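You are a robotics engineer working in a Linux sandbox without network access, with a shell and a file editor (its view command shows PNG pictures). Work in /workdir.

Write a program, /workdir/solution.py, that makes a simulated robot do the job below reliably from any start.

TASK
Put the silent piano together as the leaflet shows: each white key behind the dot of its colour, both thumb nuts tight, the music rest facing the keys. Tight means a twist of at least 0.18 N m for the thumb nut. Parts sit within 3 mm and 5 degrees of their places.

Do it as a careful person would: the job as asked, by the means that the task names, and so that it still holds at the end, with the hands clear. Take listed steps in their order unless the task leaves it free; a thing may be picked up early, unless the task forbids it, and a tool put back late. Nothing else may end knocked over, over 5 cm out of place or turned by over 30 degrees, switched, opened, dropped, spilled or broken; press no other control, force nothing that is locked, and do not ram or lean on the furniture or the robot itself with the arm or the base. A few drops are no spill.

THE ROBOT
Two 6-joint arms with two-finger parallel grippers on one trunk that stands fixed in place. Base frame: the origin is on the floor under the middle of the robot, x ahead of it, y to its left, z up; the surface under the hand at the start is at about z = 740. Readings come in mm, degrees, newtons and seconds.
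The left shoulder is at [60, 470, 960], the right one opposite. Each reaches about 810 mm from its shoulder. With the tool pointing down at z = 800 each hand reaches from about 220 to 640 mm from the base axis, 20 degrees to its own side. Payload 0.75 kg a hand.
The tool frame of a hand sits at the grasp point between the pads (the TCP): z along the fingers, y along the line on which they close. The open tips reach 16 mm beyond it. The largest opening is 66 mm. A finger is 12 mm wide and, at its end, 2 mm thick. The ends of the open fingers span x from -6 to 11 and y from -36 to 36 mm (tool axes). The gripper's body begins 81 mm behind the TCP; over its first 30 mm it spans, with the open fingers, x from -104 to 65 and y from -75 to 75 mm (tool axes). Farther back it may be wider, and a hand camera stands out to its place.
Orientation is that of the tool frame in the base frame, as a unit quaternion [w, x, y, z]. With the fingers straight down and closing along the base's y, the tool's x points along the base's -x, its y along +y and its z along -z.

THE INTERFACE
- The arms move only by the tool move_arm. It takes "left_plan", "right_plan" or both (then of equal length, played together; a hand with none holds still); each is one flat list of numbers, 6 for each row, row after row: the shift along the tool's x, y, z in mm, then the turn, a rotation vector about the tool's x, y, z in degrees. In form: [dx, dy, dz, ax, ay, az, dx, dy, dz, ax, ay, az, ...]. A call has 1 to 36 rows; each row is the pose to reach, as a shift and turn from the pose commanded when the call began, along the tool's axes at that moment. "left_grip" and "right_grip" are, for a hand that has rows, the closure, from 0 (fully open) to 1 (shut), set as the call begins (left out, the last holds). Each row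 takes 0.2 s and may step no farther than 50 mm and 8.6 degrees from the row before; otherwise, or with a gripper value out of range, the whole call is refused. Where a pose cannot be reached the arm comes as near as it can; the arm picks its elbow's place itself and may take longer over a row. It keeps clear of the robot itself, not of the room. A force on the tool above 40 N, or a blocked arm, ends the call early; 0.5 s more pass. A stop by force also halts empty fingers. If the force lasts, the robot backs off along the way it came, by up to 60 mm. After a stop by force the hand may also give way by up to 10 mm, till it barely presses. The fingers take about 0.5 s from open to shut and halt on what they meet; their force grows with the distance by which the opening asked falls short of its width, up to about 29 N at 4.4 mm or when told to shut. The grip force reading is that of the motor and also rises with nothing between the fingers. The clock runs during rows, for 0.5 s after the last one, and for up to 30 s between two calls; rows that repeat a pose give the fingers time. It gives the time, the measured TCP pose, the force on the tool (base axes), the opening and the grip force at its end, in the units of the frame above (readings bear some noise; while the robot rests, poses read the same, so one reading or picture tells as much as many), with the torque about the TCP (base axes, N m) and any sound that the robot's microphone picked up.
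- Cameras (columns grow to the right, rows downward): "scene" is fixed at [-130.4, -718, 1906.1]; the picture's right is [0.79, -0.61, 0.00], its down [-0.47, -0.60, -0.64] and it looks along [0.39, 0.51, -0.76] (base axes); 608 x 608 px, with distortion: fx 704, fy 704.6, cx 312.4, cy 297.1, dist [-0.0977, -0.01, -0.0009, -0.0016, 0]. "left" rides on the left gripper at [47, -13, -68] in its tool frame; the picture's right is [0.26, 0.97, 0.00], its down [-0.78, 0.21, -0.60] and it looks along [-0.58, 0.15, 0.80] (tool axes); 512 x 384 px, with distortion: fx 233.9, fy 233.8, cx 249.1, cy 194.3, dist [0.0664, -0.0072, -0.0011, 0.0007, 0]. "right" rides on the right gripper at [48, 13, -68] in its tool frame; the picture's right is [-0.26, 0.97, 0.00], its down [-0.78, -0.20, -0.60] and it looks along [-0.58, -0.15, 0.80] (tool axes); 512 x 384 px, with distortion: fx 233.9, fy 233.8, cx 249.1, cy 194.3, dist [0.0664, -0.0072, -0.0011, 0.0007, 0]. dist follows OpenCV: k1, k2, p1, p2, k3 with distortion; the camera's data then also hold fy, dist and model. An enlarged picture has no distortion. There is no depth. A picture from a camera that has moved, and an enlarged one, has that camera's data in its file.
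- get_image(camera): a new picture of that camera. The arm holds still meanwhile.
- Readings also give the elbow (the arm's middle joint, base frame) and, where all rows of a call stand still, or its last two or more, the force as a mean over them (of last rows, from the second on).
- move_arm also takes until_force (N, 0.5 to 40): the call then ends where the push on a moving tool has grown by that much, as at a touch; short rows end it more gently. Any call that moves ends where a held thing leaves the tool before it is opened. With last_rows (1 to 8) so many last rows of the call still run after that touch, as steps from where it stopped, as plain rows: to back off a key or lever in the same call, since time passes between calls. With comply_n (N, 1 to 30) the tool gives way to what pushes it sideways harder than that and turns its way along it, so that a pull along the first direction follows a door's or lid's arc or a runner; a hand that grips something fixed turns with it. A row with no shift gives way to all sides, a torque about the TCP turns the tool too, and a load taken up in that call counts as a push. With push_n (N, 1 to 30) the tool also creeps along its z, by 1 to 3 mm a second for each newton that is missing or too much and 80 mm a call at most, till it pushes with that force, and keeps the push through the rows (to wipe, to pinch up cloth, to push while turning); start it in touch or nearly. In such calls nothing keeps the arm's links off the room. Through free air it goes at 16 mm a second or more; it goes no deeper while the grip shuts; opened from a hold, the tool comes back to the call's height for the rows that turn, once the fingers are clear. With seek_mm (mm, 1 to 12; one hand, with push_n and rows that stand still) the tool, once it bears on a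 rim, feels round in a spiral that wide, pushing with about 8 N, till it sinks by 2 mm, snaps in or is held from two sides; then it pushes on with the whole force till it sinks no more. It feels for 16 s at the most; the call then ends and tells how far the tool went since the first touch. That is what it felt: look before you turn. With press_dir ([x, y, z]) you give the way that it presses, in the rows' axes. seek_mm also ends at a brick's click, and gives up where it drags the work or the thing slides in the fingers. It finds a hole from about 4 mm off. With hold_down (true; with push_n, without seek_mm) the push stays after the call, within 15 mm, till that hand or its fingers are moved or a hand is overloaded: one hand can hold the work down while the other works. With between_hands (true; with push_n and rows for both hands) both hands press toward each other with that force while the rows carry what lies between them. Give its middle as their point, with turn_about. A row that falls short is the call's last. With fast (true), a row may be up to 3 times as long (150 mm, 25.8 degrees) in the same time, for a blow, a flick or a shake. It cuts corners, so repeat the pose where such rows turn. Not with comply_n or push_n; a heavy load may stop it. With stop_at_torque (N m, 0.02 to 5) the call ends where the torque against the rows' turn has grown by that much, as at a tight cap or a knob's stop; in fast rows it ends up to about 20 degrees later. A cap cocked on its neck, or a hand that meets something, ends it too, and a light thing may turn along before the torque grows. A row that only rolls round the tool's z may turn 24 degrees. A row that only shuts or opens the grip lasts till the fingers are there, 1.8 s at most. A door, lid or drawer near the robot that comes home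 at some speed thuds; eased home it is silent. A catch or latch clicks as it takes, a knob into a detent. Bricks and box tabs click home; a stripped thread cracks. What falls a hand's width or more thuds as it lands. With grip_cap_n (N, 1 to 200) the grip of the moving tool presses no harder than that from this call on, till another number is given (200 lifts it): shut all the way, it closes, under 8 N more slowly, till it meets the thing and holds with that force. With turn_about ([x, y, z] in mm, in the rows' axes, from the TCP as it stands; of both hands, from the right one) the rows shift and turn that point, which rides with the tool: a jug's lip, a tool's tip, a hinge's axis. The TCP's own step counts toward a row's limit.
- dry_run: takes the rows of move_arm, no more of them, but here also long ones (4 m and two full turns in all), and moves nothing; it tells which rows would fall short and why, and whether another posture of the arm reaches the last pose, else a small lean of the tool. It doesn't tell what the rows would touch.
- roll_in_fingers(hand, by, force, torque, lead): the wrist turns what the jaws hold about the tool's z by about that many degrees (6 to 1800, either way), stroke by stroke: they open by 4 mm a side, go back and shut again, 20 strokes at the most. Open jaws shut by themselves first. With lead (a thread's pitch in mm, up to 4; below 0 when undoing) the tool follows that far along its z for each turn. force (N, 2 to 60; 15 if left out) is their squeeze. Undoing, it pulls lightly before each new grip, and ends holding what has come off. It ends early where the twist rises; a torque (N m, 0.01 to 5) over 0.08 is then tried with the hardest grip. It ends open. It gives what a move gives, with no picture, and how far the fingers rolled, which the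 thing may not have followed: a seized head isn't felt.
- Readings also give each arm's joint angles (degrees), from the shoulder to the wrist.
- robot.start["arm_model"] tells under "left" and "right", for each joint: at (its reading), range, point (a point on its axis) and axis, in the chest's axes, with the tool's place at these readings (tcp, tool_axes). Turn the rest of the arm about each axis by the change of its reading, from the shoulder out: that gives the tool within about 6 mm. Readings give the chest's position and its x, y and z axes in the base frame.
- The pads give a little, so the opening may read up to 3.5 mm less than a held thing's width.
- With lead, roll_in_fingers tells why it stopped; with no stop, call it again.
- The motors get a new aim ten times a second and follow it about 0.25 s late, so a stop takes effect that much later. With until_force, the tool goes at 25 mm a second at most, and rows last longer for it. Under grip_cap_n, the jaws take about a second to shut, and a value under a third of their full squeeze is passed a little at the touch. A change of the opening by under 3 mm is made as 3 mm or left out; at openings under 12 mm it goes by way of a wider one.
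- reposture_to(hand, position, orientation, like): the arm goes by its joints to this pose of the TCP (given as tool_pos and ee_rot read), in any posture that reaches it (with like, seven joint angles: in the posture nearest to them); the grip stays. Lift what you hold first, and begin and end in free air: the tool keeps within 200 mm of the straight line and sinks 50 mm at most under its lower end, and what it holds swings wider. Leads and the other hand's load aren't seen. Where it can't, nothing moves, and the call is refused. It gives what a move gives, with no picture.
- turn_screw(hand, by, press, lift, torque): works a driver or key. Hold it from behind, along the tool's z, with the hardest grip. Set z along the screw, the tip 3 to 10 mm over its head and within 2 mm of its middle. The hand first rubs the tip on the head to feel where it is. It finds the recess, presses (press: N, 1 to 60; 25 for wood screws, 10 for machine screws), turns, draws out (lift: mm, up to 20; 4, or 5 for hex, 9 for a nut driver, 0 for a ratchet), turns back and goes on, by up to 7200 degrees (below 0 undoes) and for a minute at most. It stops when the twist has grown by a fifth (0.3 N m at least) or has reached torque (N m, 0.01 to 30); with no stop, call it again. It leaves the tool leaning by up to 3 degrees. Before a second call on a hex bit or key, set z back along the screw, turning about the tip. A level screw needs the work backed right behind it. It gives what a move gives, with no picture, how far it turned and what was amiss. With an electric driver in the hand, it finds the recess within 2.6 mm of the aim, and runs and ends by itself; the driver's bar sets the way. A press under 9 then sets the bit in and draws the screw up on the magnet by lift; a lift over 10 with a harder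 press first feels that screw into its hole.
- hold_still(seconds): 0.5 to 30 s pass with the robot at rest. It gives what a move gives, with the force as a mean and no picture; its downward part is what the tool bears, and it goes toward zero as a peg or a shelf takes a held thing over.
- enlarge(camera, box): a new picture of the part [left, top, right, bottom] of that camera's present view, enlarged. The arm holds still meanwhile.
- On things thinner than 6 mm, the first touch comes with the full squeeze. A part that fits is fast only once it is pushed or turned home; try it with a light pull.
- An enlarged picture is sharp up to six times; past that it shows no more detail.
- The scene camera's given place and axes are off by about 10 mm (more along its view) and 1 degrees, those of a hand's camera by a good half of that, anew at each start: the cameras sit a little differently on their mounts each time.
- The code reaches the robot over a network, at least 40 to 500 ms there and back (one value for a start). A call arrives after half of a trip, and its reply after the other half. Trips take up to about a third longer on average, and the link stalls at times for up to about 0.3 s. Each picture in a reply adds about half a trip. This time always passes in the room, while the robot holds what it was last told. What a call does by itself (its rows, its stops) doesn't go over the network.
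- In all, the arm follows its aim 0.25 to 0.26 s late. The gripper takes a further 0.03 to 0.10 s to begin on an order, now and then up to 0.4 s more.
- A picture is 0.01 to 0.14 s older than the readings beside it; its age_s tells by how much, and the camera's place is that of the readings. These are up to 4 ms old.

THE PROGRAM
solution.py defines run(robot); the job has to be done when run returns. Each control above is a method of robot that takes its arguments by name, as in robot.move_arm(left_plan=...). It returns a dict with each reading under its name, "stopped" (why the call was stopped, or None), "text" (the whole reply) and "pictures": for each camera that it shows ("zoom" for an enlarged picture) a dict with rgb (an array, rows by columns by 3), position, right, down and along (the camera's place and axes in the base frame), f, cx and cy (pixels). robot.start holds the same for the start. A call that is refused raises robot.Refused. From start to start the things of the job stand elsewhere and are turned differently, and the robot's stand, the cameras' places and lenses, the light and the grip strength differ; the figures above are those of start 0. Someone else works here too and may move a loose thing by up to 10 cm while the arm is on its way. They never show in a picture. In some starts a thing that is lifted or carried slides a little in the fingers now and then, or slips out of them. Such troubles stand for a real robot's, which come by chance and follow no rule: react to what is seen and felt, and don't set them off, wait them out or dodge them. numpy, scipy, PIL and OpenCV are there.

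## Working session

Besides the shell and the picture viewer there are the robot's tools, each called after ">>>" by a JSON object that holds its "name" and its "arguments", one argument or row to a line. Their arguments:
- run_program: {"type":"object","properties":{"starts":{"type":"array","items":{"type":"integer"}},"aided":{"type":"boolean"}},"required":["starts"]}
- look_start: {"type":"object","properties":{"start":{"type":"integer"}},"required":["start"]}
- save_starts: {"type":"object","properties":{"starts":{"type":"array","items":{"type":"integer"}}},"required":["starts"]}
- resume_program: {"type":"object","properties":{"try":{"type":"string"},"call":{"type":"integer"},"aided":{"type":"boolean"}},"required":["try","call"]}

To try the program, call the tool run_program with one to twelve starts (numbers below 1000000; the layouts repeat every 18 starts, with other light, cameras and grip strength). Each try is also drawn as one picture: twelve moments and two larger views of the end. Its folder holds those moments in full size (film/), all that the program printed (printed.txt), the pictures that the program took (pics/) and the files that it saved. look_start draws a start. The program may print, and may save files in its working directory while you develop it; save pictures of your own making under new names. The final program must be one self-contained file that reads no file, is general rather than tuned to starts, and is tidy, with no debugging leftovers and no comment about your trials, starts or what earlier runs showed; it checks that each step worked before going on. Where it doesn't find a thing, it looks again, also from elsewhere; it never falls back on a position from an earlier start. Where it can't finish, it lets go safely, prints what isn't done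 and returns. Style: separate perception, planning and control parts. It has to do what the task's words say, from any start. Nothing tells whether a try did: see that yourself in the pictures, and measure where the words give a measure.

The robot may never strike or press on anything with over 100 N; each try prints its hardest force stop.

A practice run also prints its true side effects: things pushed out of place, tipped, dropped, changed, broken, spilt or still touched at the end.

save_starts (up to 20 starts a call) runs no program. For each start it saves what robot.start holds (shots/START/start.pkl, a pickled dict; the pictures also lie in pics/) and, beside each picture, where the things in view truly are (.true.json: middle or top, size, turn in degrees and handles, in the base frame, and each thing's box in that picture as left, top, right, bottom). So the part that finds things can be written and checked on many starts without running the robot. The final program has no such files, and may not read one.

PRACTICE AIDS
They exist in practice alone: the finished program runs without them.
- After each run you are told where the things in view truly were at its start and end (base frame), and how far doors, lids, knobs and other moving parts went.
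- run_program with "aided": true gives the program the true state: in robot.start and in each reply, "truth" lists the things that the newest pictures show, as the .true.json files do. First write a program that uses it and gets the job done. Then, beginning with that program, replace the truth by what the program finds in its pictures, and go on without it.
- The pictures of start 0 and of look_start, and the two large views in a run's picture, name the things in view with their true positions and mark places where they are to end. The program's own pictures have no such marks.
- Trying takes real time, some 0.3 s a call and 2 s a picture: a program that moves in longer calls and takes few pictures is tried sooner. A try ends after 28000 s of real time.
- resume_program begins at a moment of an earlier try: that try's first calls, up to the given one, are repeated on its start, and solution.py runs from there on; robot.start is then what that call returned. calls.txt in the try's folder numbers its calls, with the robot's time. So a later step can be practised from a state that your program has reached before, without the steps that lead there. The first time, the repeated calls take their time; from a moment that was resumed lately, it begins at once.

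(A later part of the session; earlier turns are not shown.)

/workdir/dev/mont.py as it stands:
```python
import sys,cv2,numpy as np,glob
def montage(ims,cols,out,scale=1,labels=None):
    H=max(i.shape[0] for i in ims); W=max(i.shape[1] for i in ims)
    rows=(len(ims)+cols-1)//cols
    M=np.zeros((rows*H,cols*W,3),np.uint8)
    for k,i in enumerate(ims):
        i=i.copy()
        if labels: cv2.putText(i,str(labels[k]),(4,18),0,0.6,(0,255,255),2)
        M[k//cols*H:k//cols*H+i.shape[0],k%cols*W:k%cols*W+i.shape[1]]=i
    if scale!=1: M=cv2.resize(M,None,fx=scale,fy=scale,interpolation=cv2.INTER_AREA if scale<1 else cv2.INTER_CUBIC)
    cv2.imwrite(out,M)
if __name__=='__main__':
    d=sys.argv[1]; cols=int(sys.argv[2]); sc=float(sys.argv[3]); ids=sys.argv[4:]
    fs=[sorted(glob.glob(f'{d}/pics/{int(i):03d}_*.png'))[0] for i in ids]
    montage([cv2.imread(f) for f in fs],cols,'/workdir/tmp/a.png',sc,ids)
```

```bash
cd /workdir; cat src/c_fit.py
```

```text
# ======================================================================
# Perception: pictures, and finding a shape in one
# ======================================================================

def tone(rgb):
    """Colour as two log ratios and a log brightness, each scaled by how much it tells."""
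    logs = np.log(np.maximum(rgb, 0) + np.float32(10))
    r, g, b = logs[..., 0], logs[..., 1], logs[..., 2]
    return np.stack([(r - b) * 0.8, (2 * g - r - b) * 0.7, (r + g + b) * 0.2], axis=-1)


def table_colour(rgb):
    """The colour of the lit table top in a raw picture, or None if little of it shows."""
    pixels = cv2.blur(np.asarray(rgb, np.float32), (5, 5))[::4, ::4].reshape(-1, 3)
    tones = tone(pixels)
    pixels = pixels[(tones[:, 0] < -0.1) & (np.abs(tones[:, 1]) < 0.15) & (tones[:, 2] > 2.5)]
    if len(pixels) < 600:
        return None
    return np.median(pixels[pixels.sum(1) >= np.percentile(pixels.sum(1), 40)], axis=0)


class Picture:
    """An undistorted picture from a hand's camera; `pose` takes camera axes to the base frame."""

    LOOKS = {TABLE: [COLOURS[TABLE] * k for k in (0.55, 0.8, 1.1)],
             IVORY: [COLOURS[IVORY] * k for k in (0.8, 1.05)],
             WOOD: [COLOURS[WOOD] * k for k in (0.6, 0.8, 1.05)],
             EBONY: [COLOURS[EBONY] * k for k in (0.45, 0.8, 1.3, 2.0)],
             WALNUT: [COLOURS[WALNUT] * k for k in (0.6, 0.85, 1.1)] + [(122, 108, 98)],
             FELT: [COLOURS[FELT] * k for k in (0.75, 1.05)],
             BRASS: [(95, 78, 32), (135, 112, 48), (185, 155, 70), (225, 205, 125), (235, 225, 170)]}

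    def __init__(self, data, hand, q, opening, gain):
        self.hand, self.q, self.opening = hand, q, opening
        self.rgb = np.asarray(data["rgb"], np.float32) * np.float32(gain)
        self.smooth = cv2.GaussianBlur(self.rgb, (0, 0), 0.8)
        self.f = float(data["f"])
        self.centre = np.array([data["cx"], data["cy"]], float)
        self.height, self.width = self.rgb.shape[:2]
        self.pose = self.blind = self._odds = None

    def place(self, chain, margin):
        """Take the camera's pose from the arm's kinematics and blank out the fingers."""
        self.pose = chain.camera(self.q)
        mask = np.zeros((self.height, self.width), np.uint8)
        for corners in finger_corners(self.opening) + carriage_corners(self.opening):
            pixels = self.project(apply(inverse(chain.camera_in_tool()), corners))
            cv2.fillConvexPoly(mask, cv2.convexHull(np.clip(pixels, -9000, 9000).astype(np.int32)), 1)
        self.blind = cv2.dilate(mask, np.ones((2 * margin + 1,) * 2, np.uint8)) > 0
        self._odds = None

    def odds(self):
        """For each material a map of how much a pixel looks like it: +1 to -1, and 0 where hidden."""
        if self._odds is None:
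            tones = tone(self.smooth)
            a, b, c = np.moveaxis(tones, 2, 0).copy()
            squares = [np.min([(a - x) ** 2 + (b - y) ** 2 + (c - z) ** 2 for x, y, z in tone(np.float32(looks))], axis=0)
                       for looks in self.LOOKS.values()]
            self._odds = np.clip(1.9 - 10 * np.sqrt(squares), -1, 1) * ~self.blind
            self._odds[:, [0, -1]] = self._odds[:, :, [0, -1]] = 0
        return self._odds

    def table_only(self):
        """A light copy that only tells where the table shows."""
        light = copy(self)
        light.rgb, light.smooth, light._odds = None, None, np.float16(self.odds()[:TABLE + 1])
        return light

    def news(self, bodies):
        """A copy in which what known bodies explain counts for little, and in which they count as table."""
        pixels = grid(np.arange(0.5, self.height, 2), np.arange(0.5, self.width, 2))[:, ::-1]
        expected = np.uint8(cast(bodies, self.pose[:3, 3], self.rays(pixels))[1]).reshape(self.height // 2, -1)
        expected = expected.repeat(2, 0).repeat(2, 1)
        news = copy(self)
        news._odds = odds = self.odds().copy()
        odds[TABLE] = np.take_along_axis(odds, np.minimum(expected, BRASS)[None], 0)[0] * (expected <= BRASS)
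        for material in range(IVORY, BRASS + 1):
            known = cv2.dilate(np.uint8(expected == material), np.ones((3, 3), np.uint8)) > 0
            odds[material, known] = np.minimum(odds[material, known], 0.25)
        return news

    def project(self, points):
        """Pixels of points given in the camera's axes."""
        return points[..., :2] / np.maximum(points[..., 2:], 1e-3) * self.f + self.centre

    def pixels_of(self, points):
        return self.project(apply(inverse(self.pose), points))

    def rays(self, pixels):
        """Directions in the base frame, scaled to unit depth."""
        flat = (pixels - self.centre) / self.f
        return np.concatenate([flat, np.ones_like(flat[..., :1])], axis=-1) @ self.pose[:3, :3].T

    def cells(self, pixels):
        """Row and column of the nearest pixel in the picture."""
        return (np.clip(pixels[..., 1] + 0.5, 0, self.height - 1).astype(np.intp),
                np.clip(pixels[..., 0] + 0.5, 0, self.width - 1).astype(np.intp))

    def shows(self, pixels, border=2):
        v, u = self.cells(pixels)
        return (u >= border) & (v >= border) & (u < self.width - border) & (v < self.height - border) & ~self.blind[v, u]

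    def sample(self, pixels):
        pixels = pixels.astype(np.float32)
        return cv2.remap(self.smooth, pixels[..., 0], pixels[..., 1], cv2.INTER_LINEAR, borderMode=cv2.BORDER_REPLICATE)


def cast(bodies, origin, directions):
    """First hit of rays on (shape, pose) bodies: depth, material, upward part of the normal, body."""
    count = len(directions)
    depth, material = np.full(count, np.inf), np.full(count, TABLE)
    upward, owner = np.ones(count), np.full(count, -1)
    for index, (shape, T) in enumerate(bodies):
        o, d = apply(inverse(T), origin), directions @ T[:3, :3]
        near, far = slabs(o - shape.middle, d.T, shape.extent)
        rays = np.nonzero((near.max(0) < far.min(0)) & (far.min(0) > 0) & (near.max(0) < depth))[0]
        d = d[rays].T
        for solid in shape.solids if len(rays) else ():
            so, sd = apply(solid.from_part, o), solid.from_part[:3, :3] @ d
            near, far = slabs(so, sd, solid.half)
            if solid.round:
                a, b = np.maximum((sd[:2] ** 2).sum(0), 1e-18), so[:2] @ sd[:2]
                root = np.sqrt(np.maximum(b * b - a * (so[:2] @ so[:2] - solid.half[0] ** 2), 0))
                near[:2], far[:2] = (-b - root) / a, (-b + root) / a
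            enter = near.max(0)
            hit = np.nonzero((enter < far.min(0)) & (enter > 0) & (enter < depth[rays]))[0]
            if len(hit):
                face, which = near[:, hit].argmax(0), rays[hit]
                depth[which], material[which], owner[which] = enter[hit], solid.material, index
                upward[which] = (T[2, :3] @ solid.frame[:3, :3])[face] * -np.sign(sd[face, hit])
    return depth, material, upward, owner


def slabs(origin, directions, half):
    """Where rays enter and leave the three slabs of a box."""
    inverted = 1 / np.where(np.abs(directions) < 1e-9, 1e-9, directions)
    a, b = (-half - origin)[:, None] * inverted, (half - origin)[:, None] * inverted
    return np.minimum(a, b), np.maximum(a, b)


class Template:
    """Spots on top of a shape and on the table around it, each with the material it should show."""

    COUNT = 240

    def __init__(self, shape):
        step = np.clip(shape.extent[:2].min() / 50, 1.0, 2.5)
        xs, ys = (np.arange(shape.low[i] - 12, shape.high[i] + 12, step) for i in (0, 1))
        plan, sky = grid(xs, ys), 1e4
        depth, material, _, _ = cast([(shape, np.eye(4))], sky * UP, np.c_[plan / sky, -np.ones(len(plan))])
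        height = np.where(material == TABLE, 0.6 * min(shape.high[2], 15.0), sky - depth)
        labels, rng = material.reshape(len(xs), len(ys)), np.random.default_rng(0)
        tops = np.float32(height * (material != UNKNOWN)).reshape(labels.shape)
        in_the_open = cv2.dilate(tops, np.ones((2 * round(7 / step) + 1,) * 2, np.uint8)).ravel() < height + 8
        pools = {}
        for kind in range(BRASS + 1):
            inside = cv2.distanceTransform((labels == kind).astype(np.uint8), cv2.DIST_L2, 3).ravel() * step
            pool = np.nonzero((inside > 6) & (inside < 10) if kind == TABLE else (inside > 3) & in_the_open)[0]
            if len(pool) * step ** 2 > 40:
                pools[kind] = pool
        self.materials = np.resize(list(pools), self.COUNT).astype(np.int32)
        wall = (height > 80) & (material == WOOD)
        if wall.any():
            pools[WOOD] = np.r_[pools[WOOD], np.repeat(np.nonzero(wall)[0], 8)]
        chosen = np.array([rng.choice(pools[kind]) for kind in self.materials])
        levels = height[chosen] * np.where(wall[chosen], rng.uniform(0.1, 0.95, self.COUNT), 1.0)
        self.points = np.c_[plan[chosen], levels].astype(np.float32)
        self.around_origin = [kind for kind, pool in pools.items() if np.linalg.norm(plan[pool], axis=1).min() < 22]
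        self.step = np.clip(shape.extent[:2].min() / 4, 3.0, 8.0)
        self.turns = np.stack([turn("z", yaw) for yaw in range(0, 360, 3 if shape.extent.max() > 30 else 360)])

    def score(self, picture, poses, count=COUNT):
        """How well the first `count` spots agree with the picture, for each pose."""
        lens = np.c_[[picture.f, 0, 0], [0, picture.f, 0], np.r_[picture.centre + 0.5, 1]] @ inverse(picture.pose)[:3]
        spots = np.c_[self.points[:count], np.ones(count, np.float32)].T
        u, v, depth = np.tensordot(lens, poses, (1, -2)).astype(np.float32) @ spots
        scale = 1 / np.maximum(depth, 1)
        rows = np.clip(v * scale, 0, picture.height - 1).astype(np.int32) + picture.height * self.materials[:count]
        return picture.odds().take(rows * picture.width + np.clip(u * scale, 0, picture.width - 1).astype(np.int32)).mean(-1)

    def support(self, picture, T):
        """For each of the shape's own materials, the share of its spots in view and how well they agree."""
        pixels = picture.pixels_of(apply(T, self.points))
        shown, odds = picture.shows(pixels), picture.odds()[(self.materials, *picture.cells(pixels))]
        groups = [self.materials == kind for kind in set(self.materials) - {TABLE}]
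        return (np.array([shown[group].mean() for group in groups]),
                min((odds[shown & group].mean() for group in groups if (shown & group).sum() > 9), default=0.0))

    def polish(self, picture, T, spread, rounds=7):
        """Climb to the best pose within `spread` by sampling ever closer around the best samples."""
        rng, mean, scatter = np.random.default_rng(0), np.zeros(6), 1.5 * spread
        stiffness = np.linalg.inv(spread + 1e-6 * np.eye(6))
        for _ in range(rounds):
            moves = rng.multivariate_normal(mean, scatter, 300, check_valid="ignore")
            scores = self.score(picture, T @ from_vector(moves)) - 0.002 * ((moves @ stiffness) * moves).sum(1)
            best = moves[np.argsort(-scores)[:30]]
            mean, scatter = best.mean(0), np.cov(best.T) + 0.1 * scatter
        return T @ from_vector(mean)

    def on_table(self, picture, wanted):
        """Batches of all poses on the table, at places for which `wanted` holds and that show the right colours."""
        xs, ys = np.arange(170, 860, self.step), np.arange(-760, 760, self.step)
        places = grid(xs, ys, [TABLE_Z])
        odds = picture.odds()[(slice(None), *picture.cells(picture.pixels_of(places + 14 * UP)))]
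        likely, near = np.ones(len(places), bool), np.ones((int(40 / self.step) | 1,) * 2, np.uint8)
        for kind in self.around_origin:
            likely &= cv2.dilate((odds[kind] > 0.3).reshape(len(xs), len(ys)).astype(np.uint8), near).ravel() > 0
        places = places[likely][wanted(places[likely])]
        for start in range(0, len(places), 100):
            yield (self.turns + pose(places[start:start + 100])[:, None] - np.eye(4)).reshape(-1, 4, 4)

    def candidates(self, picture, batches, limit):
        """The best distinct poses among some batches of them."""
        def best(poses):
            return poses[np.argsort(-self.score(picture, poses, 48))[:1500]]

        poses = np.zeros((0, 4, 4))
        for batch in batches:
            poses = np.concatenate([poses if len(poses) < 5000 else best(poses), batch[self.score(picture, batch, 15) > 0.1]])
        poses = best(poses)
        scores, found = self.score(picture, poses), []
        while len(found) < limit and len(poses) and scores.max() > 0.18:
            best = poses[scores.argmax()]
            found.append(best)
            apart = np.linalg.norm(poses[:, :3, 3] - best[:3, 3], axis=1) > 20
            scores[~apart & (poses[:, :3, 0] @ best[:3, 0] > 0)] = -1
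        return found


class Edges:
    """The points of one body's edges that a picture should show, with the colours on both sides."""

    def __init__(self, picture, shape, T, others):
        to_camera = inverse(picture.pose) @ T
        points = apply(to_camera, shape.points)
        pixels = picture.project(points)
        along = picture.project(points + 0.05 * shape.tangents @ to_camera[:3, :3].T) - pixels
        normals = unit(along[:, ::-1] * [1, -1])
        scale = picture.f / np.maximum(points[:, 2], 1.0)
        keep = (np.arange(len(points)) % 2 == 0) | (scale > 1.8)
        keep &= (points[:, 2] > 20) & picture.shows(pixels + 3 * normals) & picture.shows(pixels - 3 * normals)
        ids = np.nonzero(keep & (np.linalg.norm(along, axis=1) > 0.02 * scale) & (shape.sizes * scale > 5))[0]
        probes = pixels[ids, None] + np.array([-2.5, -0.4, 0.4, 2.5])[:, None] * normals[ids, None]
        hits = cast([(shape, T)] + others, picture.pose[:3, 3], picture.rays(probes).reshape(-1, 3))
        depth, material, upward, owner = (values.reshape(-1, 4) for values in hits)
        ahead, slack = points[ids, 2, None] - depth[:, 1:3], 0.5 + 3.0 / scale[ids, None]
        seen = (ahead < slack).all(1) & ((np.abs(ahead) < slack) & (owner[:, 1:3] == 0)).any(1)
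        colours = COLOURS[material] * (0.5 + 0.5 * np.clip(upward, 0, 1))[..., None]
        for shiny in (EBONY, BRASS):
            tops = (material == shiny) & (upward > 0.8) & (owner == 0)
            if tops[:, ::3].sum() > 8:
                colours[tops] = np.median(picture.smooth[picture.cells(probes[:, ::3][tops[:, ::3]])], axis=0)
        steps = np.linalg.norm(np.diff(tone(colours), axis=1), axis=2)
        plain = np.maximum(steps[:, 0], steps[:, 2]) < 0.45 * steps[:, 1]
        across = unit(np.cross(shape.tangents[ids], shape.points[ids] - inverse(to_camera)[:3, 3]))
        jut = (shape.outward[ids] * across).sum(1)
        good = seen & plain & (steps[:, 1] > 0.2) & (material != UNKNOWN).all(1) & (material[:, 1:3] != EBONY).any(1)
        crease, sharp = material[:, 1] == material[:, 2], shape.bevels[ids] < 0.7
        good &= np.where(crease, sharp & (scale[ids] < 1.5), sharp | (np.abs(jut) >= 1))
        inset = across * (np.sign(jut) * np.maximum(np.abs(jut) - 1, 0) * shape.bevels[ids])[:, None]
        self.picture, self.ids = picture, ids[good]
        self.points, self.normals = shape.points[self.ids] - inset[good], normals[self.ids]
        self.colours, self.across = colours[good][:, 1:3], across[good]
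        self.slack = np.clip(shape.plays[self.ids] * scale[self.ids], 1.0, 7.0)
        self.found = self.targets = None

    def weights(self):
        """How much each channel of tone counts: hue tells little in the dark, and brightness little in shadows."""
        hue = np.clip((self.colours.mean(2).min(1) - 15) / 50, 0.1, 1.0)
        hue_step = hue * np.linalg.norm(np.diff(tone(self.colours), axis=1)[:, 0, :2], axis=1)
        return np.c_[hue, hue, np.maximum(1 / (1 + (hue_step / 0.4) ** 2), 0.4)]

    def search(self, T, reach):
        """Find each point's edge within `reach` pixels, or a little more than its slack, of where the pose puts it."""
        picture, side = self.picture, 4
        pixels = picture.pixels_of(apply(T, self.points))
        reach = np.maximum(reach, 1.5 * self.slack)[:, None]
        steps = np.arange(-round(2 * reach.max()) - side, round(2 * reach.max()) + side + 1) * 0.5
        probes = pixels[:, None] + steps[:, None] * self.normals[:, None]
        profile = picture.sample(probes)
        weights = self.weights()[:, None]
        tones, wanted = tone(profile) * weights, tone(self.colours) * weights
        before, after, step = tones[:, :-2 * side], tones[:, 2 * side:], wanted[:, 1] - wanted[:, 0]
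        amount = ((after - before) * step[:, None]).sum(2) / (step ** 2).sum(1)[:, None]
        likeness = (unit(after - before) * unit(step)[:, None]).sum(2)
        oddness = np.minimum(np.linalg.norm(before - wanted[:, :1], axis=2), 1.0) \
            + np.minimum(np.linalg.norm(after - wanted[:, 1:], axis=2), 1.0)
        slope = ((profile[:, side + 1:-side + 1] - profile[:, side - 1:-side - 1])
                 * unit(profile[:, 2 * side:] - profile[:, :-2 * side])).sum(2)
        peak = np.zeros_like(slope, bool)
        peak[:, 1:-1] = (slope[:, 1:-1] >= slope[:, :-2]) & (slope[:, 1:-1] > slope[:, 2:]) & (slope[:, 1:-1] > 1.5)
        shown = picture.shows(probes, 1)
        usable = peak & (amount > 0.3) & (likeness > 0.6) & shown[:, :-2 * side] & shown[:, 2 * side:]
        usable &= np.abs(steps[side:-side]) < reach
        score = np.minimum(amount, 1.0) - 0.7 * oddness - 0.4 * np.abs(steps[side:-side]) / reach
        best = np.clip(np.where(usable, score, -9).argmax(1), 1, slope.shape[1] - 2)
        rows = np.arange(len(best))
        a, b, c = slope[rows, best - 1], slope[rows, best], slope[rows, best + 1]
        offset = steps[best + side] + 0.25 * (a - c) / np.minimum(a - 2 * b + c, -1e-6)
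        self.found = usable[rows, best]
        self.targets = (pixels + offset[:, None] * self.normals)[self.found]

    def misses(self, T):
        """How far (pixels) each found edge lies from where the pose puts it, and how that changes with it."""
        to_camera = inverse(self.picture.pose) @ T
        points, normals = self.points[self.found], self.normals[self.found]
        seen = apply(to_camera, points)
        misses = ((self.picture.project(seen) - self.targets) * normals).sum(1)
        slopes = np.c_[normals, -(normals * seen[:, :2]).sum(1) / seen[:, 2]] * self.picture.f / seen[:, 2:]
        slopes = slopes @ to_camera[:3, :3]
        return misses, np.c_[slopes, np.cross(points, slopes) * np.radians(1)]


class Fit:
    """A shape moved from a guess onto its edges in a picture, as far as `spread` lets it."""

    def __init__(self, picture, shape, guess, spread, others, start=None, reaches=(5.0, 3.0, 1.5)):
        self.pose, self.spread = guess if start is None else start, spread
        self.share, self.count, self.pinned, self.prior = 0.0, 0, False, 1.0
        stiffness = np.linalg.inv(spread)
        for reach in reaches:
            self.edges = Edges(picture, shape, self.pose, others)
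            if len(self.edges.ids) < 10:
                return
            self.edges.search(self.pose, reach)
            slack = self.edges.slack[self.edges.found]
            for width in np.geomspace(reach / 2, max(reach / 5, 0.5), 5):
                misses, slopes = self.edges.misses(self.pose)
                weights = 0.5 / slack ** 2 / (1 + (misses / np.maximum(width, slack / 2)) ** 2) ** 1.5
                self.information, self.gradient = slopes.T @ (slopes * weights[:, None]), slopes.T @ (weights * misses)
                self.spread = np.linalg.inv(self.information + stiffness)
                step = -self.spread @ (self.gradient + stiffness @ to_vector(inverse(guess) @ self.pose))
                self.pose = self.pose @ from_vector(step)
                self.gradient = self.gradient + self.information @ step
        on_edge = np.zeros(len(self.edges.ids), bool)
        on_edge[self.edges.found] = np.abs(misses) < slack
        groups = [on_edge[np.abs(self.edges.across[:, axis]) > 0.5] for axis in np.argsort(np.abs(self.pose[2, :3]))[:2]]
        self.count, self.pinned = int(on_edge.sum()), min(group.sum() for group in groups) >= 5
        self.share = min([on_edge.mean()] + [group.mean() + 0.15 for group in groups if len(group) >= 8])

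    def merit(self):
        return self.count * self.share * self.prior

    def credit(self):
        """The merit for choosing among different ways of lying, which show different numbers of edges."""
        return self.merit() * self.share ** 2


def dot_colour(picture, T):
    """Which dot a white key at about this pose carries; None if its head doesn't show."""
    pixels = picture.pixels_of(apply(T, grid(np.arange(-10.0, 11), DOT_Y + np.arange(-8.0, 9), [KEY_HEIGHT])))
    if not picture.shows(pixels).all():
        return None
    tones = tone(picture.smooth[picture.cells(pixels)])
    hues = tones[:, :2] - np.median(tones[tones[:, 2] >= np.percentile(tones[:, 2], 85), :2], axis=0)
    hues = hues[(np.linalg.norm(hues, axis=1) > 0.09) & (np.linalg.norm(tones - tone(COLOURS[TABLE]), axis=1) > 0.1)]
    if len(hues) < 60:
        return None
    votes = np.bincount((unit(hues) @ unit(tone(COLOURS[DOT:])[:, :2]).T).argmax(1), minlength=8)
    return int(votes.argmax()) if votes.max() > 0.5 * len(hues) else None
```

```bash
cd /workdir; cat dev/trace.py dev/e9.py; ls; ls runs 2>/dev/null | tail -30; cat dev/lib.py
```

```text
# ---------------------------------------------------------------- development only
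import pickle, time, traceback, os
np.set_printoptions(precision=2, suppress=True, linewidth=200)
LOG = {'calls': [], 'pics': 0}; LAST = {}
NOTES = open('notes.txt', 'w')
def note(*a): print('[%d %.0f]' % (len(LOG['calls']), LOG.get('clock', 0)), *a, file=NOTES, flush=True)
CAP = [2000]
class Spy:
    def __init__(s, r): s.r = r; s.start = r.start; s.Refused = r.Refused
    def __getattr__(s, n):
        def f(**kw):
            if LOG.get('clock', 0) > CAP[0]: raise TimeoutError('cap')
            rep = getattr(s.r, n)(**kw)
            LOG['calls'].append((n, kw, {k: v for k, v in rep.items() if k != 'pictures'})); LOG['clock'] = rep.get('clock', LOG.get('clock', 0))
            if n == 'enlarge': LAST.update(rep['pictures']['zoom'], hand=kw['camera'], call=len(LOG['calls']), truth=rep.get('truth')); LOG['pics'] += 1
            elif n != 'get_image':
                lines = [t for t in rep['text'].split('\n') if not t.startswith(('left_', 'right_', 'chest', 'clock')) and 'joints allow' not in t and t.strip()]
                if rep.get('stopped') or 'reach' in rep['text'] or n not in ('move_arm', 'reposture_to') or 'sound' in rep['text'] or 'heard' in rep['text']: note(n, rep.get('stopped'), lines)
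            return rep
        return f
_picture = Arm.picture
def picture(self, *a, **k):
    p = _picture(self, *a, **k); p.number = LOG['pics'] - 1
    LAST.update(q=p.q, opening=p.opening, gain=COLOURS[TABLE] / np.median(self.table_colours or [COLOURS[TABLE]], axis=0), parts=snapshot(JOB[0]))
    pickle.dump(LAST, open('p_%d.pkl' % p.number, 'wb')); return p
Arm.picture = picture
JOB = []
def snapshot(job):
    sc = job.scene
    return [(p.name, p.pose, p.holder, p.in_hand, None if p.seat is None else sc.seats.index(p.seat), None if p.grasp is None else p.grasps.index(p.grasp), p.last_pose) for p in sc.parts]
def state(job):
    return dict(chains={h: (a.chain.shoulder, a.chain.mount, a.chain.errors.copy()) for h, a in job.arms.items()},
                parts=snapshot(job), learned={h: a.learned.copy() for h, a in job.arms.items()},
                colours={h: list(a.table_colours) for h, a in job.arms.items()}, table=None if job.scene.table is None else (job.scene.table.inland, job.scene.table.heights))
def traced(cls, name, before=None, after=None):
    f = getattr(cls, name)
    def g(self, *a, **k):
        b = before(self, *a, **k) if before else None
        try: r = f(self, *a, **k)
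        except Trouble as e:
            if not getattr(e, 'noted', 0): e.noted = 1; note('TROUBLE in', name, e)
            raise
        if after: after(self, b, r, *a, **k)
        return r
    setattr(cls, name, g)
def gdesc(part, g):
    tip = (g.hold @ PAD)[:3, 3]; return '%.0f,%.0f,%.0f/%d yaw%.0f' % (*tip, g.tilt, yaw_of(g.hold)) + (' rescue%s' % g.outward.round() if g.rescue else '')
traced(Job, 'fetch', lambda s, pk: note('FETCH', pk.part.name, pk.hand, gdesc(pk.part, pk.grasp), 'cost %.1f' % pk.cost, 'at', pk.part.pose[:2, 3], '' if pk.spot is None else 'relay to %s' % pk.spot[:2, 3]))
traced(Job, 'insert', lambda s, p, d: note('INSERT', p.name, d.seat.pose[:3, 3], 'lift %.1f' % d.lift, 'q', s.arms[p.holder].chain.joints(d.pose @ inverse(p.in_hand)).round()))
traced(Job, 'set_down', lambda s, p, T: note('SET DOWN', p.name, T[:2, 3]))
traced(Job, 'step')
traced(Job, 'drag', lambda s, p: note('DRAG', p.name, p.pose[:3, 3], p.pose[2, :3]))
traced(Rig, 'look_from', None, lambda s, b, r, arm, q: note('look', arm.hand, 'pic', r.number, 'doubt %.2f' % s.scene.calibration.doubt(arm.hand), 'missing', [p.name[:5] for p in s.scene.missing()] if len(s.scene.missing()) < 6 else len(s.scene.missing())))
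traced(Arm, 'ease', None, lambda s, b, r, T, *a: note('  ease', to_vector(pose(-T[:3, 3]) @ s.tool() @ pose(rotation=T[:3, :3].T)), 'dq', s.q - s.chain.joints(T), s.direction.astype(int)))
traced(Arm, 'grip', None, lambda s, b, r, o, **k: note('  grip', o, '->', s.opening))
FITS = []
traced(Scene, 'close_fit', None, lambda s, b, r, *a: FITS.append('%d/%.2f' % (r.count, r.share)))
def fits(): t = ' '.join(FITS); FITS.clear(); return t
traced(Scene, 'confirm', lambda s, pic, p: p.pose, lambda s, b, r, pic, p: note('  confirm', p.name, 'pic', pic.number, to_vector(inverse(b) @ p.pose), fits()))
traced(Scene, 'measure_hold', lambda s, pic, p: p.in_hand, lambda s, b, r, pic, p: note('  hold pic', pic.number, to_vector(inverse(b) @ p.in_hand), fits()))
traced(Scene, 'above_seat', None, lambda s, b, r, pic, p, seat: note('  above_seat pic', pic.number, r, seat.offsets(s.bed.pose, p.pose).ravel(), fits()))
def _off(s, b, r, arm, p):
    seat = min(s.scene.open_seats(p), key=lambda seat: np.abs(seat.offsets(s.scene.bed.pose, p.pose)[:, :2]).max()); note('  offsets', seat.offsets(s.scene.bed.pose, p.pose).ravel())
traced(Job, 'sight_on_bed', None, _off)
def run(robot):
    t0, c0 = time.time(), time.process_time(); spy = Spy(robot); job = Job(spy); job.robot = spy; JOB.append(job)
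    try: main(job)
    except Exception: print(traceback.format_exc()[-700:]); note(traceback.format_exc())
    finally:
        LOG['state'] = state(job); LOG['start'] = dict(robot.start); pickle.dump(LOG, open('log.pkl', 'wb'))
        print('real %.0f cpu %.0f pics %d' % (time.time() - t0, time.process_time() - c0, LOG['pics']), 'mem', __import__('resource').getrusage(0).ru_maxrss // 1024)
def restore(job, S):
    sc = job.scene
    for h, a in job.arms.items():
        a.chain.shoulder, a.chain.mount, a.chain.errors = S['chains'][h][0], S['chains'][h][1], S['chains'][h][2].copy(); a.table_colours = list(S['colours'][h]); a.learned = S['learned'][h].copy()
    for p, (n, T, holder, in_hand, seat, grasp, *_) in zip(sc.parts, S['parts']):
        p.pose, p.last_pose, p.holder, p.in_hand, p.grasp = T, T, holder, in_hand, None if grasp is None else p.grasps[grasp]
        if seat is not None: sc.join(p, sc.seats[seat])
    t = sc.table = TableMap.__new__(TableMap); t.inland, t.heights = S['table']
def surveyed(job):
    key = '/workdir/cache/%s.pkl' % '_'.join('%.1f' % v for v in job.robot.start['pictures']['scene']['position'])
    if os.path.exists(key):
        restore(job, pickle.load(open(key, 'rb'))); job.home = level(job.scene.bed.pose)
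        for a in job.arms.values(): a.grip(66.0); job.lenses[a.hand] = a.picture()
    else:
        job.survey(); LOG['surveyed'] = (key, state(job))
def zoom(arm,P,size):
    C=arm.chain.camera(arm.q); X=apply(inverse(C),P); u=X[:2]/X[2]*234+[249,194]; w=np.clip(size/X[2]*234/2,45,250)
    u=np.clip(u,[w,w*.75],[512-w,384-w*.75]); return arm.picture([u[0]-w,u[1]-w*.75,u[0]+w,u[1]+w*.75])
traced(Scene, 'find_again', None, lambda s, b, r, pic, p: note('  find_again', p.name, 'pic', pic.number, None if p.pose is None else (p.pose[:3, 3].round(), p.pose[2, :3]), fits()))
traced(Scene, 'sight_offered', lambda s, pic, p: p.pose, lambda s, b, r, pic, p: note('  offered pic', pic.number, to_vector(inverse(b) @ p.pose), fits()))
traced(Job, 'hand_over', lambda s, p: note('HAND OVER', p.name), lambda s, b, r, p: note('  handed', p.holder, gdesc(p, p.grasp), p.pose[:3, 3], [a.q.round() for a in s.arms.values()]))
_feel = Screwing.feel
def feel(self):
    for k, t in enumerate(_feel(self)):
        note('  feel', t, '' if self.idle_torques is None else round(t - self.idle_torques[k], 2)); yield t
Screwing.feel = feel
traced(Screwing, 'twist_taken', None, lambda s, b, r: note('  twist taken', r))
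traced(Screwing, 'comes_off', None, lambda s, b, r: note('  comes_off', r))
traced(Job, 'slide_bed', lambda s, sl: note('SLIDE', sl.hand, gdesc(s.scene.rail, sl.grasp), s.scene.bed.pose[:2, 3], round(yaw_of(s.scene.bed.pose), 1), '->', sl.goal[:2, 3], round(yaw_of(sl.goal), 1)), lambda s, b, r, sl: note('  slid', s.scene.bed.pose[:2, 3], round(yaw_of(s.scene.bed.pose), 1)))
traced(Job, 'check_on_pins', lambda s, p, seat, way: note('CHECK ON PINS', p.name, way.hand))
traced(Job, 'lower', None, lambda s, b, r, arm, p, d: note('  lowered', d.seat.offsets(s.scene.bed.pose, p.pose).ravel()))
traced(Arm, 'rub', lambda s: note('  RUB'))
traced(Scene, 'follow_bed', lambda s, pic: s.bed.pose, lambda s, b, r, pic: note('  bed pic', pic.number, to_vector(inverse(b) @ s.bed.pose), fits()))
traced(Scene, 'height_on_stud', None, lambda s, b, r, pic, nut, h: note('  on_stud pic', pic.number, r, 'thought %.1f' % h, nut.stud.offsets(s.bed.pose, nut.pose).ravel(), fits()))
traced(Screwing, 'start', lambda s: note('SCREW start stroke', s.stroke, 'end', s.end, 'tilt', s.nut.grasp.tilt))
traced(Screwing, 'height_held', None, lambda s, b, r: note('  on stud', s.seat.offsets(s.scene.bed.pose, s.nut.pose).ravel()))
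traced(Screwing, 'twist', lambda s, *a, **k: (s.grip_point(), s.angle()), lambda s, b, r, c, by, move=0, *a, **k: note('  twist', by, 'stop', r, 'turned %.0f' % (s.angle() - b[1]), 'from', b[0] - s.nut_point(), 'dragged', s.grip_point() - b[0], 'pull', move, 'h %.1f' % s.height))
traced(Screwing, 'regrip'); traced(Screwing, 'tighten')
traced(Job, 'recover', lambda s: note('RECOVER'))
traced(Scene, 'join', lambda s, p, seat: note('SEATED', p.name))
def main(job):
    job.survey(); LOG['surveyed'] = state(job); note('SURVEYED', [(p.name[:3], None if p.pose is None else p.pose[:2, 3].round().tolist()) for p in job.scene.parts]); print('survey %.0f' % LOG['clock'], end='; ')
    for kind in STEPS:
        try: job.fit_all(kind); print('%s %.0f' % (kind, LOG['clock']), end='; ')
        except (Trouble, job.robot.Refused) as e:
            out = '%s FAILED (%d left) %s %.0f' % (kind, len(job.unseated(kind)), e, LOG['clock']); note(out); print(out, end='; ')
            if kind in ('rail',) or job.scene.held(): break
    job.withdraw()
__pycache__
build.sh
cache
dev
pics
runs
shots
solution.py
src
start0
tmp
015_start2
015_start3
015_start4
015_start5
015_start7
015_start9
016_start0
016_start10
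016_start12
016_start13
016_start14
016_start15
016_start16
016_start17
016_start3
016_start6
016_start8
016_start9
017_start18
017_start19
017_start20
017_start21
017_start22
017_start23
017_start25
017_start27
017_start28
017_start29
017_start34
017_start35
import os; os.environ["OMP_NUM_THREADS"]=os.environ["OPENBLAS_NUM_THREADS"]="1"
import sys,json,glob,pickle,time; sys.path.insert(0,'/workdir/dev')
for f in sorted(glob.glob('/workdir/src/*.py')): exec(compile(open(f).read(),f,'exec'))
from mont import montage
np.set_printoptions(precision=2,suppress=True,linewidth=200)
def camT(p): return pose(p['position'],orthonormal(np.array([p['right'],p['down'],p['along']]).T))
def read(r,h):
    q=r[h+'_ee_rot']; return pose(r[h+'_tool_pos'],Rotation.from_quat([q[1],q[2],q[3],q[0]]).as_matrix())
def overlay(pic,bodies,sc=1,reach=1.5):
    im=cv2.resize(np.clip(pic.rgb,0,255).astype(np.uint8)[...,::-1],None,fx=sc,fy=sc,interpolation=cv2.INTER_CUBIC)
    for k,(shape,T) in enumerate(bodies):
        e=Edges(pic,shape,T,bodies[:k]+bodies[k+1:])
        if not len(e.ids): continue
        e.search(T,reach*max(1,pic.f/400)); uv=pic.pixels_of(apply(T,e.points)); m=np.full(len(uv),9.); m[e.found]=np.abs(e.misses(T)[0])/e.slack[e.found]
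        for q,mm,f in zip(uv,m,e.found): cv2.circle(im,tuple(np.round((q+.5)*sc-.5).astype(int).tolist()),1,(0,255,0) if mm<.7 else (0,255,255) if f else (0,0,255),-1)
    return im
class Pics:
    def __init__(s,run):
        os.makedirs(run+'/p',exist_ok=True)
        for f in glob.glob(run+'/p_*.pkl'): os.rename(f,f.replace('/p_','/p/'))
        s.run=run; s.ids=sorted(int(os.path.basename(f)[:-4]) for f in glob.glob(run+'/p/*.pkl')); s.n=len(s.ids)
    def __len__(s): return s.n
    def __getitem__(s,n): return pickle.load(open('%s/p/%d.pkl'%(s.run,n),'rb'))
def load(run):
    L=pickle.load(open(run+'/log.pkl','rb')); ch={}
    if not isinstance(L['pics'],list): L['pics']=Pics(run)
    for h,(s,m,e) in L['state']['chains'].items(): ch[h]=Chain(s,m); ch[h].errors=e.copy()
    def pic(n,margin=4):
        d=L['pics'][n]; p=Picture(d,d['hand'],d['q'],d['opening'],d['gain']); p.place(ch[d['hand']],margin); p.number=n; return p
    return L,ch,pic
def tri(obs):
    A=np.zeros((3,3)); b=np.zeros(3); R=[]
    for p,uv in obs:
        d=unit(p.rays(np.array(uv,float))); M=np.eye(3)-np.outer(d,d); A+=M; b+=M@p.pose[:3,3]; R.append((M,p.pose[:3,3]))
    X=np.linalg.solve(A,b); return X,max(np.linalg.norm(M@(X-o)) for M,o in R)
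def ortho(p,T,z,xr,yr,res=0.2):
    xs,ys=np.arange(*xr,res),np.arange(*yr,res)[::-1]; P=np.stack([*np.meshgrid(xs,ys),np.full((len(ys),len(xs)),z)],-1)
    uv=p.pixels_of(apply(T,P)).astype(np.float32); return cv2.remap(np.clip(p.rgb,0,255).astype(np.uint8)[...,::-1],uv[...,0],uv[...,1],cv2.INTER_CUBIC)
def wire(p,bodies,sc=1,im=None):
    im=cv2.resize(np.clip(p.rgb,0,255).astype(np.uint8)[...,::-1],None,fx=sc,fy=sc,interpolation=cv2.INTER_CUBIC) if im is None else im
    for shape,T in bodies:
        for q in p.pixels_of(apply(T,shape.points)):
            if np.abs(q).max()<3000: cv2.circle(im,tuple(np.round((q+.5)*sc-.5).astype(int).tolist()),0,(0,255,0),-1)
    return im
_SC=[]; _BED={}
def scene_at(L,ch,n,fresh=False):
    if not _SC or fresh: _SC[:]=[Scene(ch)]
    sc=_SC[0]; sc.chains=ch; rows=L['pics'][n]['parts'] if n is not None else L['state']['parts']
    for p,(nm,T,holder,in_hand,seat,grasp,*last) in zip(sc.parts,rows):
        p.pose,p.last_pose,p.holder,p.in_hand,p.grasp=T,last[0] if last else T,holder,in_hand,None if grasp is None or grasp>=len(p.grasps) else p.grasps[grasp]
        p.seat=None if seat is None else sc.seats[seat]
    key=tuple(r[4] for r in rows)
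    if key not in _BED: sc.join(sc.bed,None); _BED[key]=(sc.bed.shape,sc.bed.template)
    sc.bed.shape,sc.bed.template=_BED[key]
    if L['state']['table'] is not None: t=sc.table=TableMap.__new__(TableMap); t.inland,t.heights=L['state']['table']
    return sc
```

```bash
cd /workdir; for s in 18 19 20 21 22 23 25 27 28 29 34 35; do echo "== $s: $(cat runs/017_start$s/printed.txt | tr '\n' ' ' | cut -c1-260)"; grep -E "TROUBLE|move_arm stopped|HAND OVER|DRAG|CHECK ON" runs/017_start$s/notes.txt | grep -v "torque" | cut -c1-170; done
```

```text
== 18: survey 154; white 600; black 939; rail 1026; nut 1525; rest 1564; real 6711 cpu 222 pics 209 mem 239 
[51 163] TROUBLE in confirm the teal key isn't where it was
[80 224] move_arm stopped in row 4 (left hand): the held thing left the tool; the commanded pose is now the measured one ['stopped in row 4 (left hand): the held thing le
[80 224] TROUBLE in insert the left arm was stopped in row 4 (left hand): the held thing left the tool; the commanded pose is now the measured one
[88 246] TROUBLE in fetch the yellow key has moved
[96 260] HAND OVER yellow key
[118 308] HAND OVER yellow key
[299 657] TROUBLE in lower the black key didn't go over its pins
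[317 686] TROUBLE in lower the black key didn't go over its pins
[351 750] move_arm stopped in row 8 (right hand): the held thing left the tool; the commanded pose is now the measured one ['stopped in row 8 (right hand): the held thing
[351 750] TROUBLE in insert the right arm was stopped in row 8 (right hand): the held thing left the tool; the commanded pose is now the measured one
[448 957] move_arm stopped in row 5 (left hand): the held thing left the tool; the commanded pose is now the measured one ['stopped in row 5 (left hand): the held thing l
[448 957] TROUBLE in set_down the left arm was stopped in row 5 (left hand): the held thing left the tool; the commanded pose is now the measured one
[590 1206] move_arm stopped in row 14 (left hand): the held thing left the tool; the commanded pose is now the measured one ['stopped in row 14 (left hand): the held thin
[612 1238] TROUBLE in slide_bed the key bed doesn't slide along
[621 1254] TROUBLE in slide_bed the key bed doesn't slide along
[630 1268] TROUBLE in slide_bed the key bed doesn't slide along
[639 1283] TROUBLE in slide_bed the key bed doesn't slide along
[649 1300] TROUBLE in slide_bed the key bed doesn't slide along
[658 1314] TROUBLE in slide_bed the key bed doesn't slide along
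[667 1328] TROUBLE in slide_bed the key bed doesn't slide along
== 19: survey 182; white 563; black 768; rail 796; nut 1472; rest 1522; real 6639 cpu 187 pics 207 mem 228 
[492 965] move_arm stopped in row 17 (right hand): the held thing left the tool; the commanded pose is now the measured one ['stopped in row 17 (right hand): the held thi
[529 1034] TROUBLE in follow_bed the key bed isn't where it was
[540 1066] TROUBLE in follow_bed the key bed isn't where it was
[550 1093] TROUBLE in follow_bed the key bed isn't where it was
[575 1151] TROUBLE in follow_bed the key bed isn't where it was
[587 1181] TROUBLE in follow_bed the key bed isn't where it was
[597 1208] TROUBLE in follow_bed the key bed isn't where it was
[625 1274] TROUBLE in follow_bed the key bed isn't where it was
== 20: survey 158; white 511; black 770; rail 807; nut 1298; rest 1449; real 6396 cpu 171 pics 199 mem 228 
[134 312] TROUBLE in rub the left arm can't reach that far
[429 895] TROUBLE in slide_bed the key bed doesn't slide along
[542 1082] move_arm stopped in row 15 (right hand): the held thing left the tool; the commanded pose is now the measured one ['stopped in row 15 (right hand): the held th
[687 1321] TROUBLE in slide_bed the key bed doesn't slide along
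[696 1336] TROUBLE in slide_bed the key bed doesn't slide along
[707 1359] TROUBLE in slide_bed the key bed doesn't slide along
[716 1374] TROUBLE in slide_bed the key bed doesn't slide along
[725 1389] TROUBLE in slide_bed the key bed doesn't slide along
[734 1403] TROUBLE in slide_bed the key bed doesn't slide along
[743 1417] TROUBLE in slide_bed the key bed doesn't slide along
== 21: survey 152; white 507; black 694; rail 792; nut 1436; rest 1472; real 6470 cpu 163 pics 217 mem 241 
[347 713] TROUBLE in fetch the key rail has moved
[350 720] TROUBLE in fetch the key rail has moved
[352 727] TROUBLE in confirm the key rail isn't where it was
[627 1218] TROUBLE in regrip the fingers didn't get around the thumb nut
[652 1258] TROUBLE in regrip the fingers didn't get around the thumb nut
[721 1382] TROUBLE in regrip the fingers didn't get around the thumb nut
== 22: survey 159; white 523; black 751; rail 792; nut 1223; rest 1271; real 5719 cpu 143 pics 182 mem 231 
[206 428] TROUBLE in confirm the red key isn't where it was
[362 729] TROUBLE in lower the black key didn't go over its pins
[534 1021] move_arm stopped in row 11 (right hand): the force on the tool passed its limit at 45 N (the readings are from after the stop); the commanded pose is now the m
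[534 1021] TROUBLE in ease the right arm was stopped in row 11 (right hand): the force on the tool passed its limit at 45 N (the readings are from after the stop); the co
== 23: survey 236; white FAILED (6 left) the red key has moved 1003; black FAILED (5 left) the red key isn't where it was 1461; rail 1521; nut 1951; rest 1999; 2073, in go     arm.follow(way, 22.0 if load else 36.0, **(arm.closure(opening) if opening else {}))     ~~
[122 311] TROUBLE in insert the blue key isn't on its pins
[135 340] CHECK ON PINS blue key right
[142 358] TROUBLE in check_on_pins the blue key isn't on its pins
[155 388] CHECK ON PINS blue key right
[162 406] TROUBLE in check_on_pins the blue key isn't on its pins
[208 498] TROUBLE in fetch the red key has moved
[227 547] TROUBLE in fetch the fingers didn't get beside the red key
[248 602] TROUBLE in fetch the fingers didn't close on the red key
[264 644] TROUBLE in fetch the red key has moved
[281 694] TROUBLE in fetch the red key has moved
[326 780] TROUBLE in step the key bed is not to be seen
[381 923] TROUBLE in fetch the fingers didn't close on the red key
[400 966] TROUBLE in fetch the fingers didn't close on the red key
[416 1003] TROUBLE in fetch the red key has moved
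[419 1013] TROUBLE in fetch the red key has moved
[437 1052] TROUBLE in fetch the fingers didn't close on the red key
[453 1096] TROUBLE in fetch the red key has moved
[473 1159] TROUBLE in fetch the red key has moved
[502 1246] TROUBLE in fetch the fingers didn't close on the red key
[518 1284] TROUBLE in fetch the red key has moved
[540 1350] TROUBLE in fetch the red key has moved
[560 1407] TROUBLE in fetch the red key has moved
[579 1461] TROUBLE in confirm the red key isn't where it was
[693 1662] move_arm stopped in row 15 (right hand): the held thing left the tool; the commanded pose is now the measured one ['stopped in row 15 (right hand): the held th
[724 1704] TROUBLE in confirm the thumb nut isn't where it was
[736 1752] TROUBLE in fetch the red key has moved
== 25: survey 136; white 534; black 914; rail 963; nut 1628; rest 1789; real 7920 cpu 197 pics 221 mem 228 
[55 165] TROUBLE in lower the orange key didn't go over its pins
[64 179] TROUBLE in lower the orange key didn't go over its pins
[356 802] TROUBLE in insert no free way for the right arm
[432 982] TROUBLE in follow_bed the key bed isn't where it was
[621 1353] TROUBLE in twist_taken the fingers didn't close on the thumb nut
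[630 1368] move_arm stopped in row 9 (left hand): the held thing left the tool; the commanded pose is now the measured one ['stopped in row 9 (left hand): the held thing 
[793 1650] TROUBLE in slide_bed the key bed doesn't slide along
[802 1667] TROUBLE in slide_bed the key bed doesn't slide along
[812 1687] TROUBLE in slide_bed the key bed doesn't slide along
[821 1704] TROUBLE in slide_bed the key bed doesn't slide along
[830 1721] TROUBLE in slide_bed the key bed doesn't slide along
[837 1732] TROUBLE in follow_bed the key bed isn't where it was
== 27: survey 186; white 594; black 847; rail 918; nut 1330; rest 1382; real 5506 cpu 149 pics 185 mem 232 
[149 354] TROUBLE in fetch the fingers didn't get beside the yellow key
[243 529] move_arm stopped in row 5 (left hand): the held thing left the tool; the commanded pose is now the measured one ['stopped in row 5 (left hand): the held thing l
[243 529] TROUBLE in set_down the left arm was stopped in row 5 (left hand): the held thing left the tool; the commanded pose is now the measured one
== 28: survey 146; white 632; black 829; rail 893; nut 1320; rest 1375; real 5839 cpu 170 pics 186 mem 249 
[103 246] move_arm stopped in row 6 (left hand): the held thing left the tool; the commanded pose is now the measured one ['stopped in row 6 (left hand): the held thing l
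[103 246] TROUBLE in insert the left arm was stopped in row 6 (left hand): the held thing left the tool; the commanded pose is now the measured one
[116 287] HAND OVER red key
[229 521] move_arm stopped in row 8 (right hand): the held thing left the tool; the commanded pose is now the measured one ['stopped in row 8 (right hand): the held thing
[229 521] TROUBLE in insert the right arm was stopped in row 8 (right hand): the held thing left the tool; the commanded pose is now the measured one
[301 667] TROUBLE in lower the black key didn't go over its pins
== 29: survey 264; white 1192; black 1347; rail 1406; nut 1840; rest 1890; real 7118 cpu 270 pics 276 mem 258 
[95 300] TROUBLE in lower the green key didn't go over its pins
[264 607] TROUBLE in fetch the pink key has moved
[293 678] TROUBLE in fetch the pink key has moved
[346 765] TROUBLE in fetch the pink key has moved
[371 802] TROUBLE in fetch the pink key has moved
[396 840] TROUBLE in fetch the pink key has moved
[466 947] TROUBLE in fetch the pink key has moved
[578 1127] TROUBLE in confirm the purple key isn't where it was
[1003 1864] TROUBLE in slide_bed the key bed doesn't slide along
== 34: survey 198; white 633; black 784; rail 816; nut 1187; rest 1234; real 4827 cpu 157 pics 175 mem 229 
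== 35: survey 189; white 681; black 946; rail 1017; try: r = f(self, *a, **k)              ~^^^^^^^^^^^^^^^   File "solution.py", line 2085, in look_from     picture = self.lenses[arm.hand] = arm.picture()                                       ~~~~~~~~~~~^^   File "s
[67 210] move_arm stopped in row 5 (right hand): the held thing left the tool; the commanded pose is now the measured one ['stopped in row 5 (right hand): the held thing 
[67 210] TROUBLE in insert the right arm was stopped in row 5 (right hand): the held thing left the tool; the commanded pose is now the measured one
[104 284] TROUBLE in lower the green key didn't go over its pins
[115 305] move_arm stopped in row 8 (right hand): the force on the tool passed its limit at 40 N (the readings are from after the stop); the commanded pose is now the mea
[115 305] TROUBLE in ease the right arm was stopped in row 8 (right hand): the force on the tool passed its limit at 40 N (the readings are from after the stop); the comm
[343 774] move_arm stopped in row 5 (right hand): the held thing left the tool; the commanded pose is now the measured one ['stops so far: 1, the hardest at 40 N', 'stopp
[343 774] TROUBLE in set_down the right arm was stopped in row 5 (right hand): the held thing left the tool; the commanded pose is now the measured one
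[486 1094] TROUBLE in follow_bed the key bed isn't where it was
[519 1175] TROUBLE in tighten the fingers didn't close on the thumb nut
[523 1180] TROUBLE in step the thumb nut has come off its stud
[558 1270] TROUBLE in start the thumb nut didn't go on its stud
[808 1715] TROUBLE in regrip the fingers didn't get around the thumb nut
```

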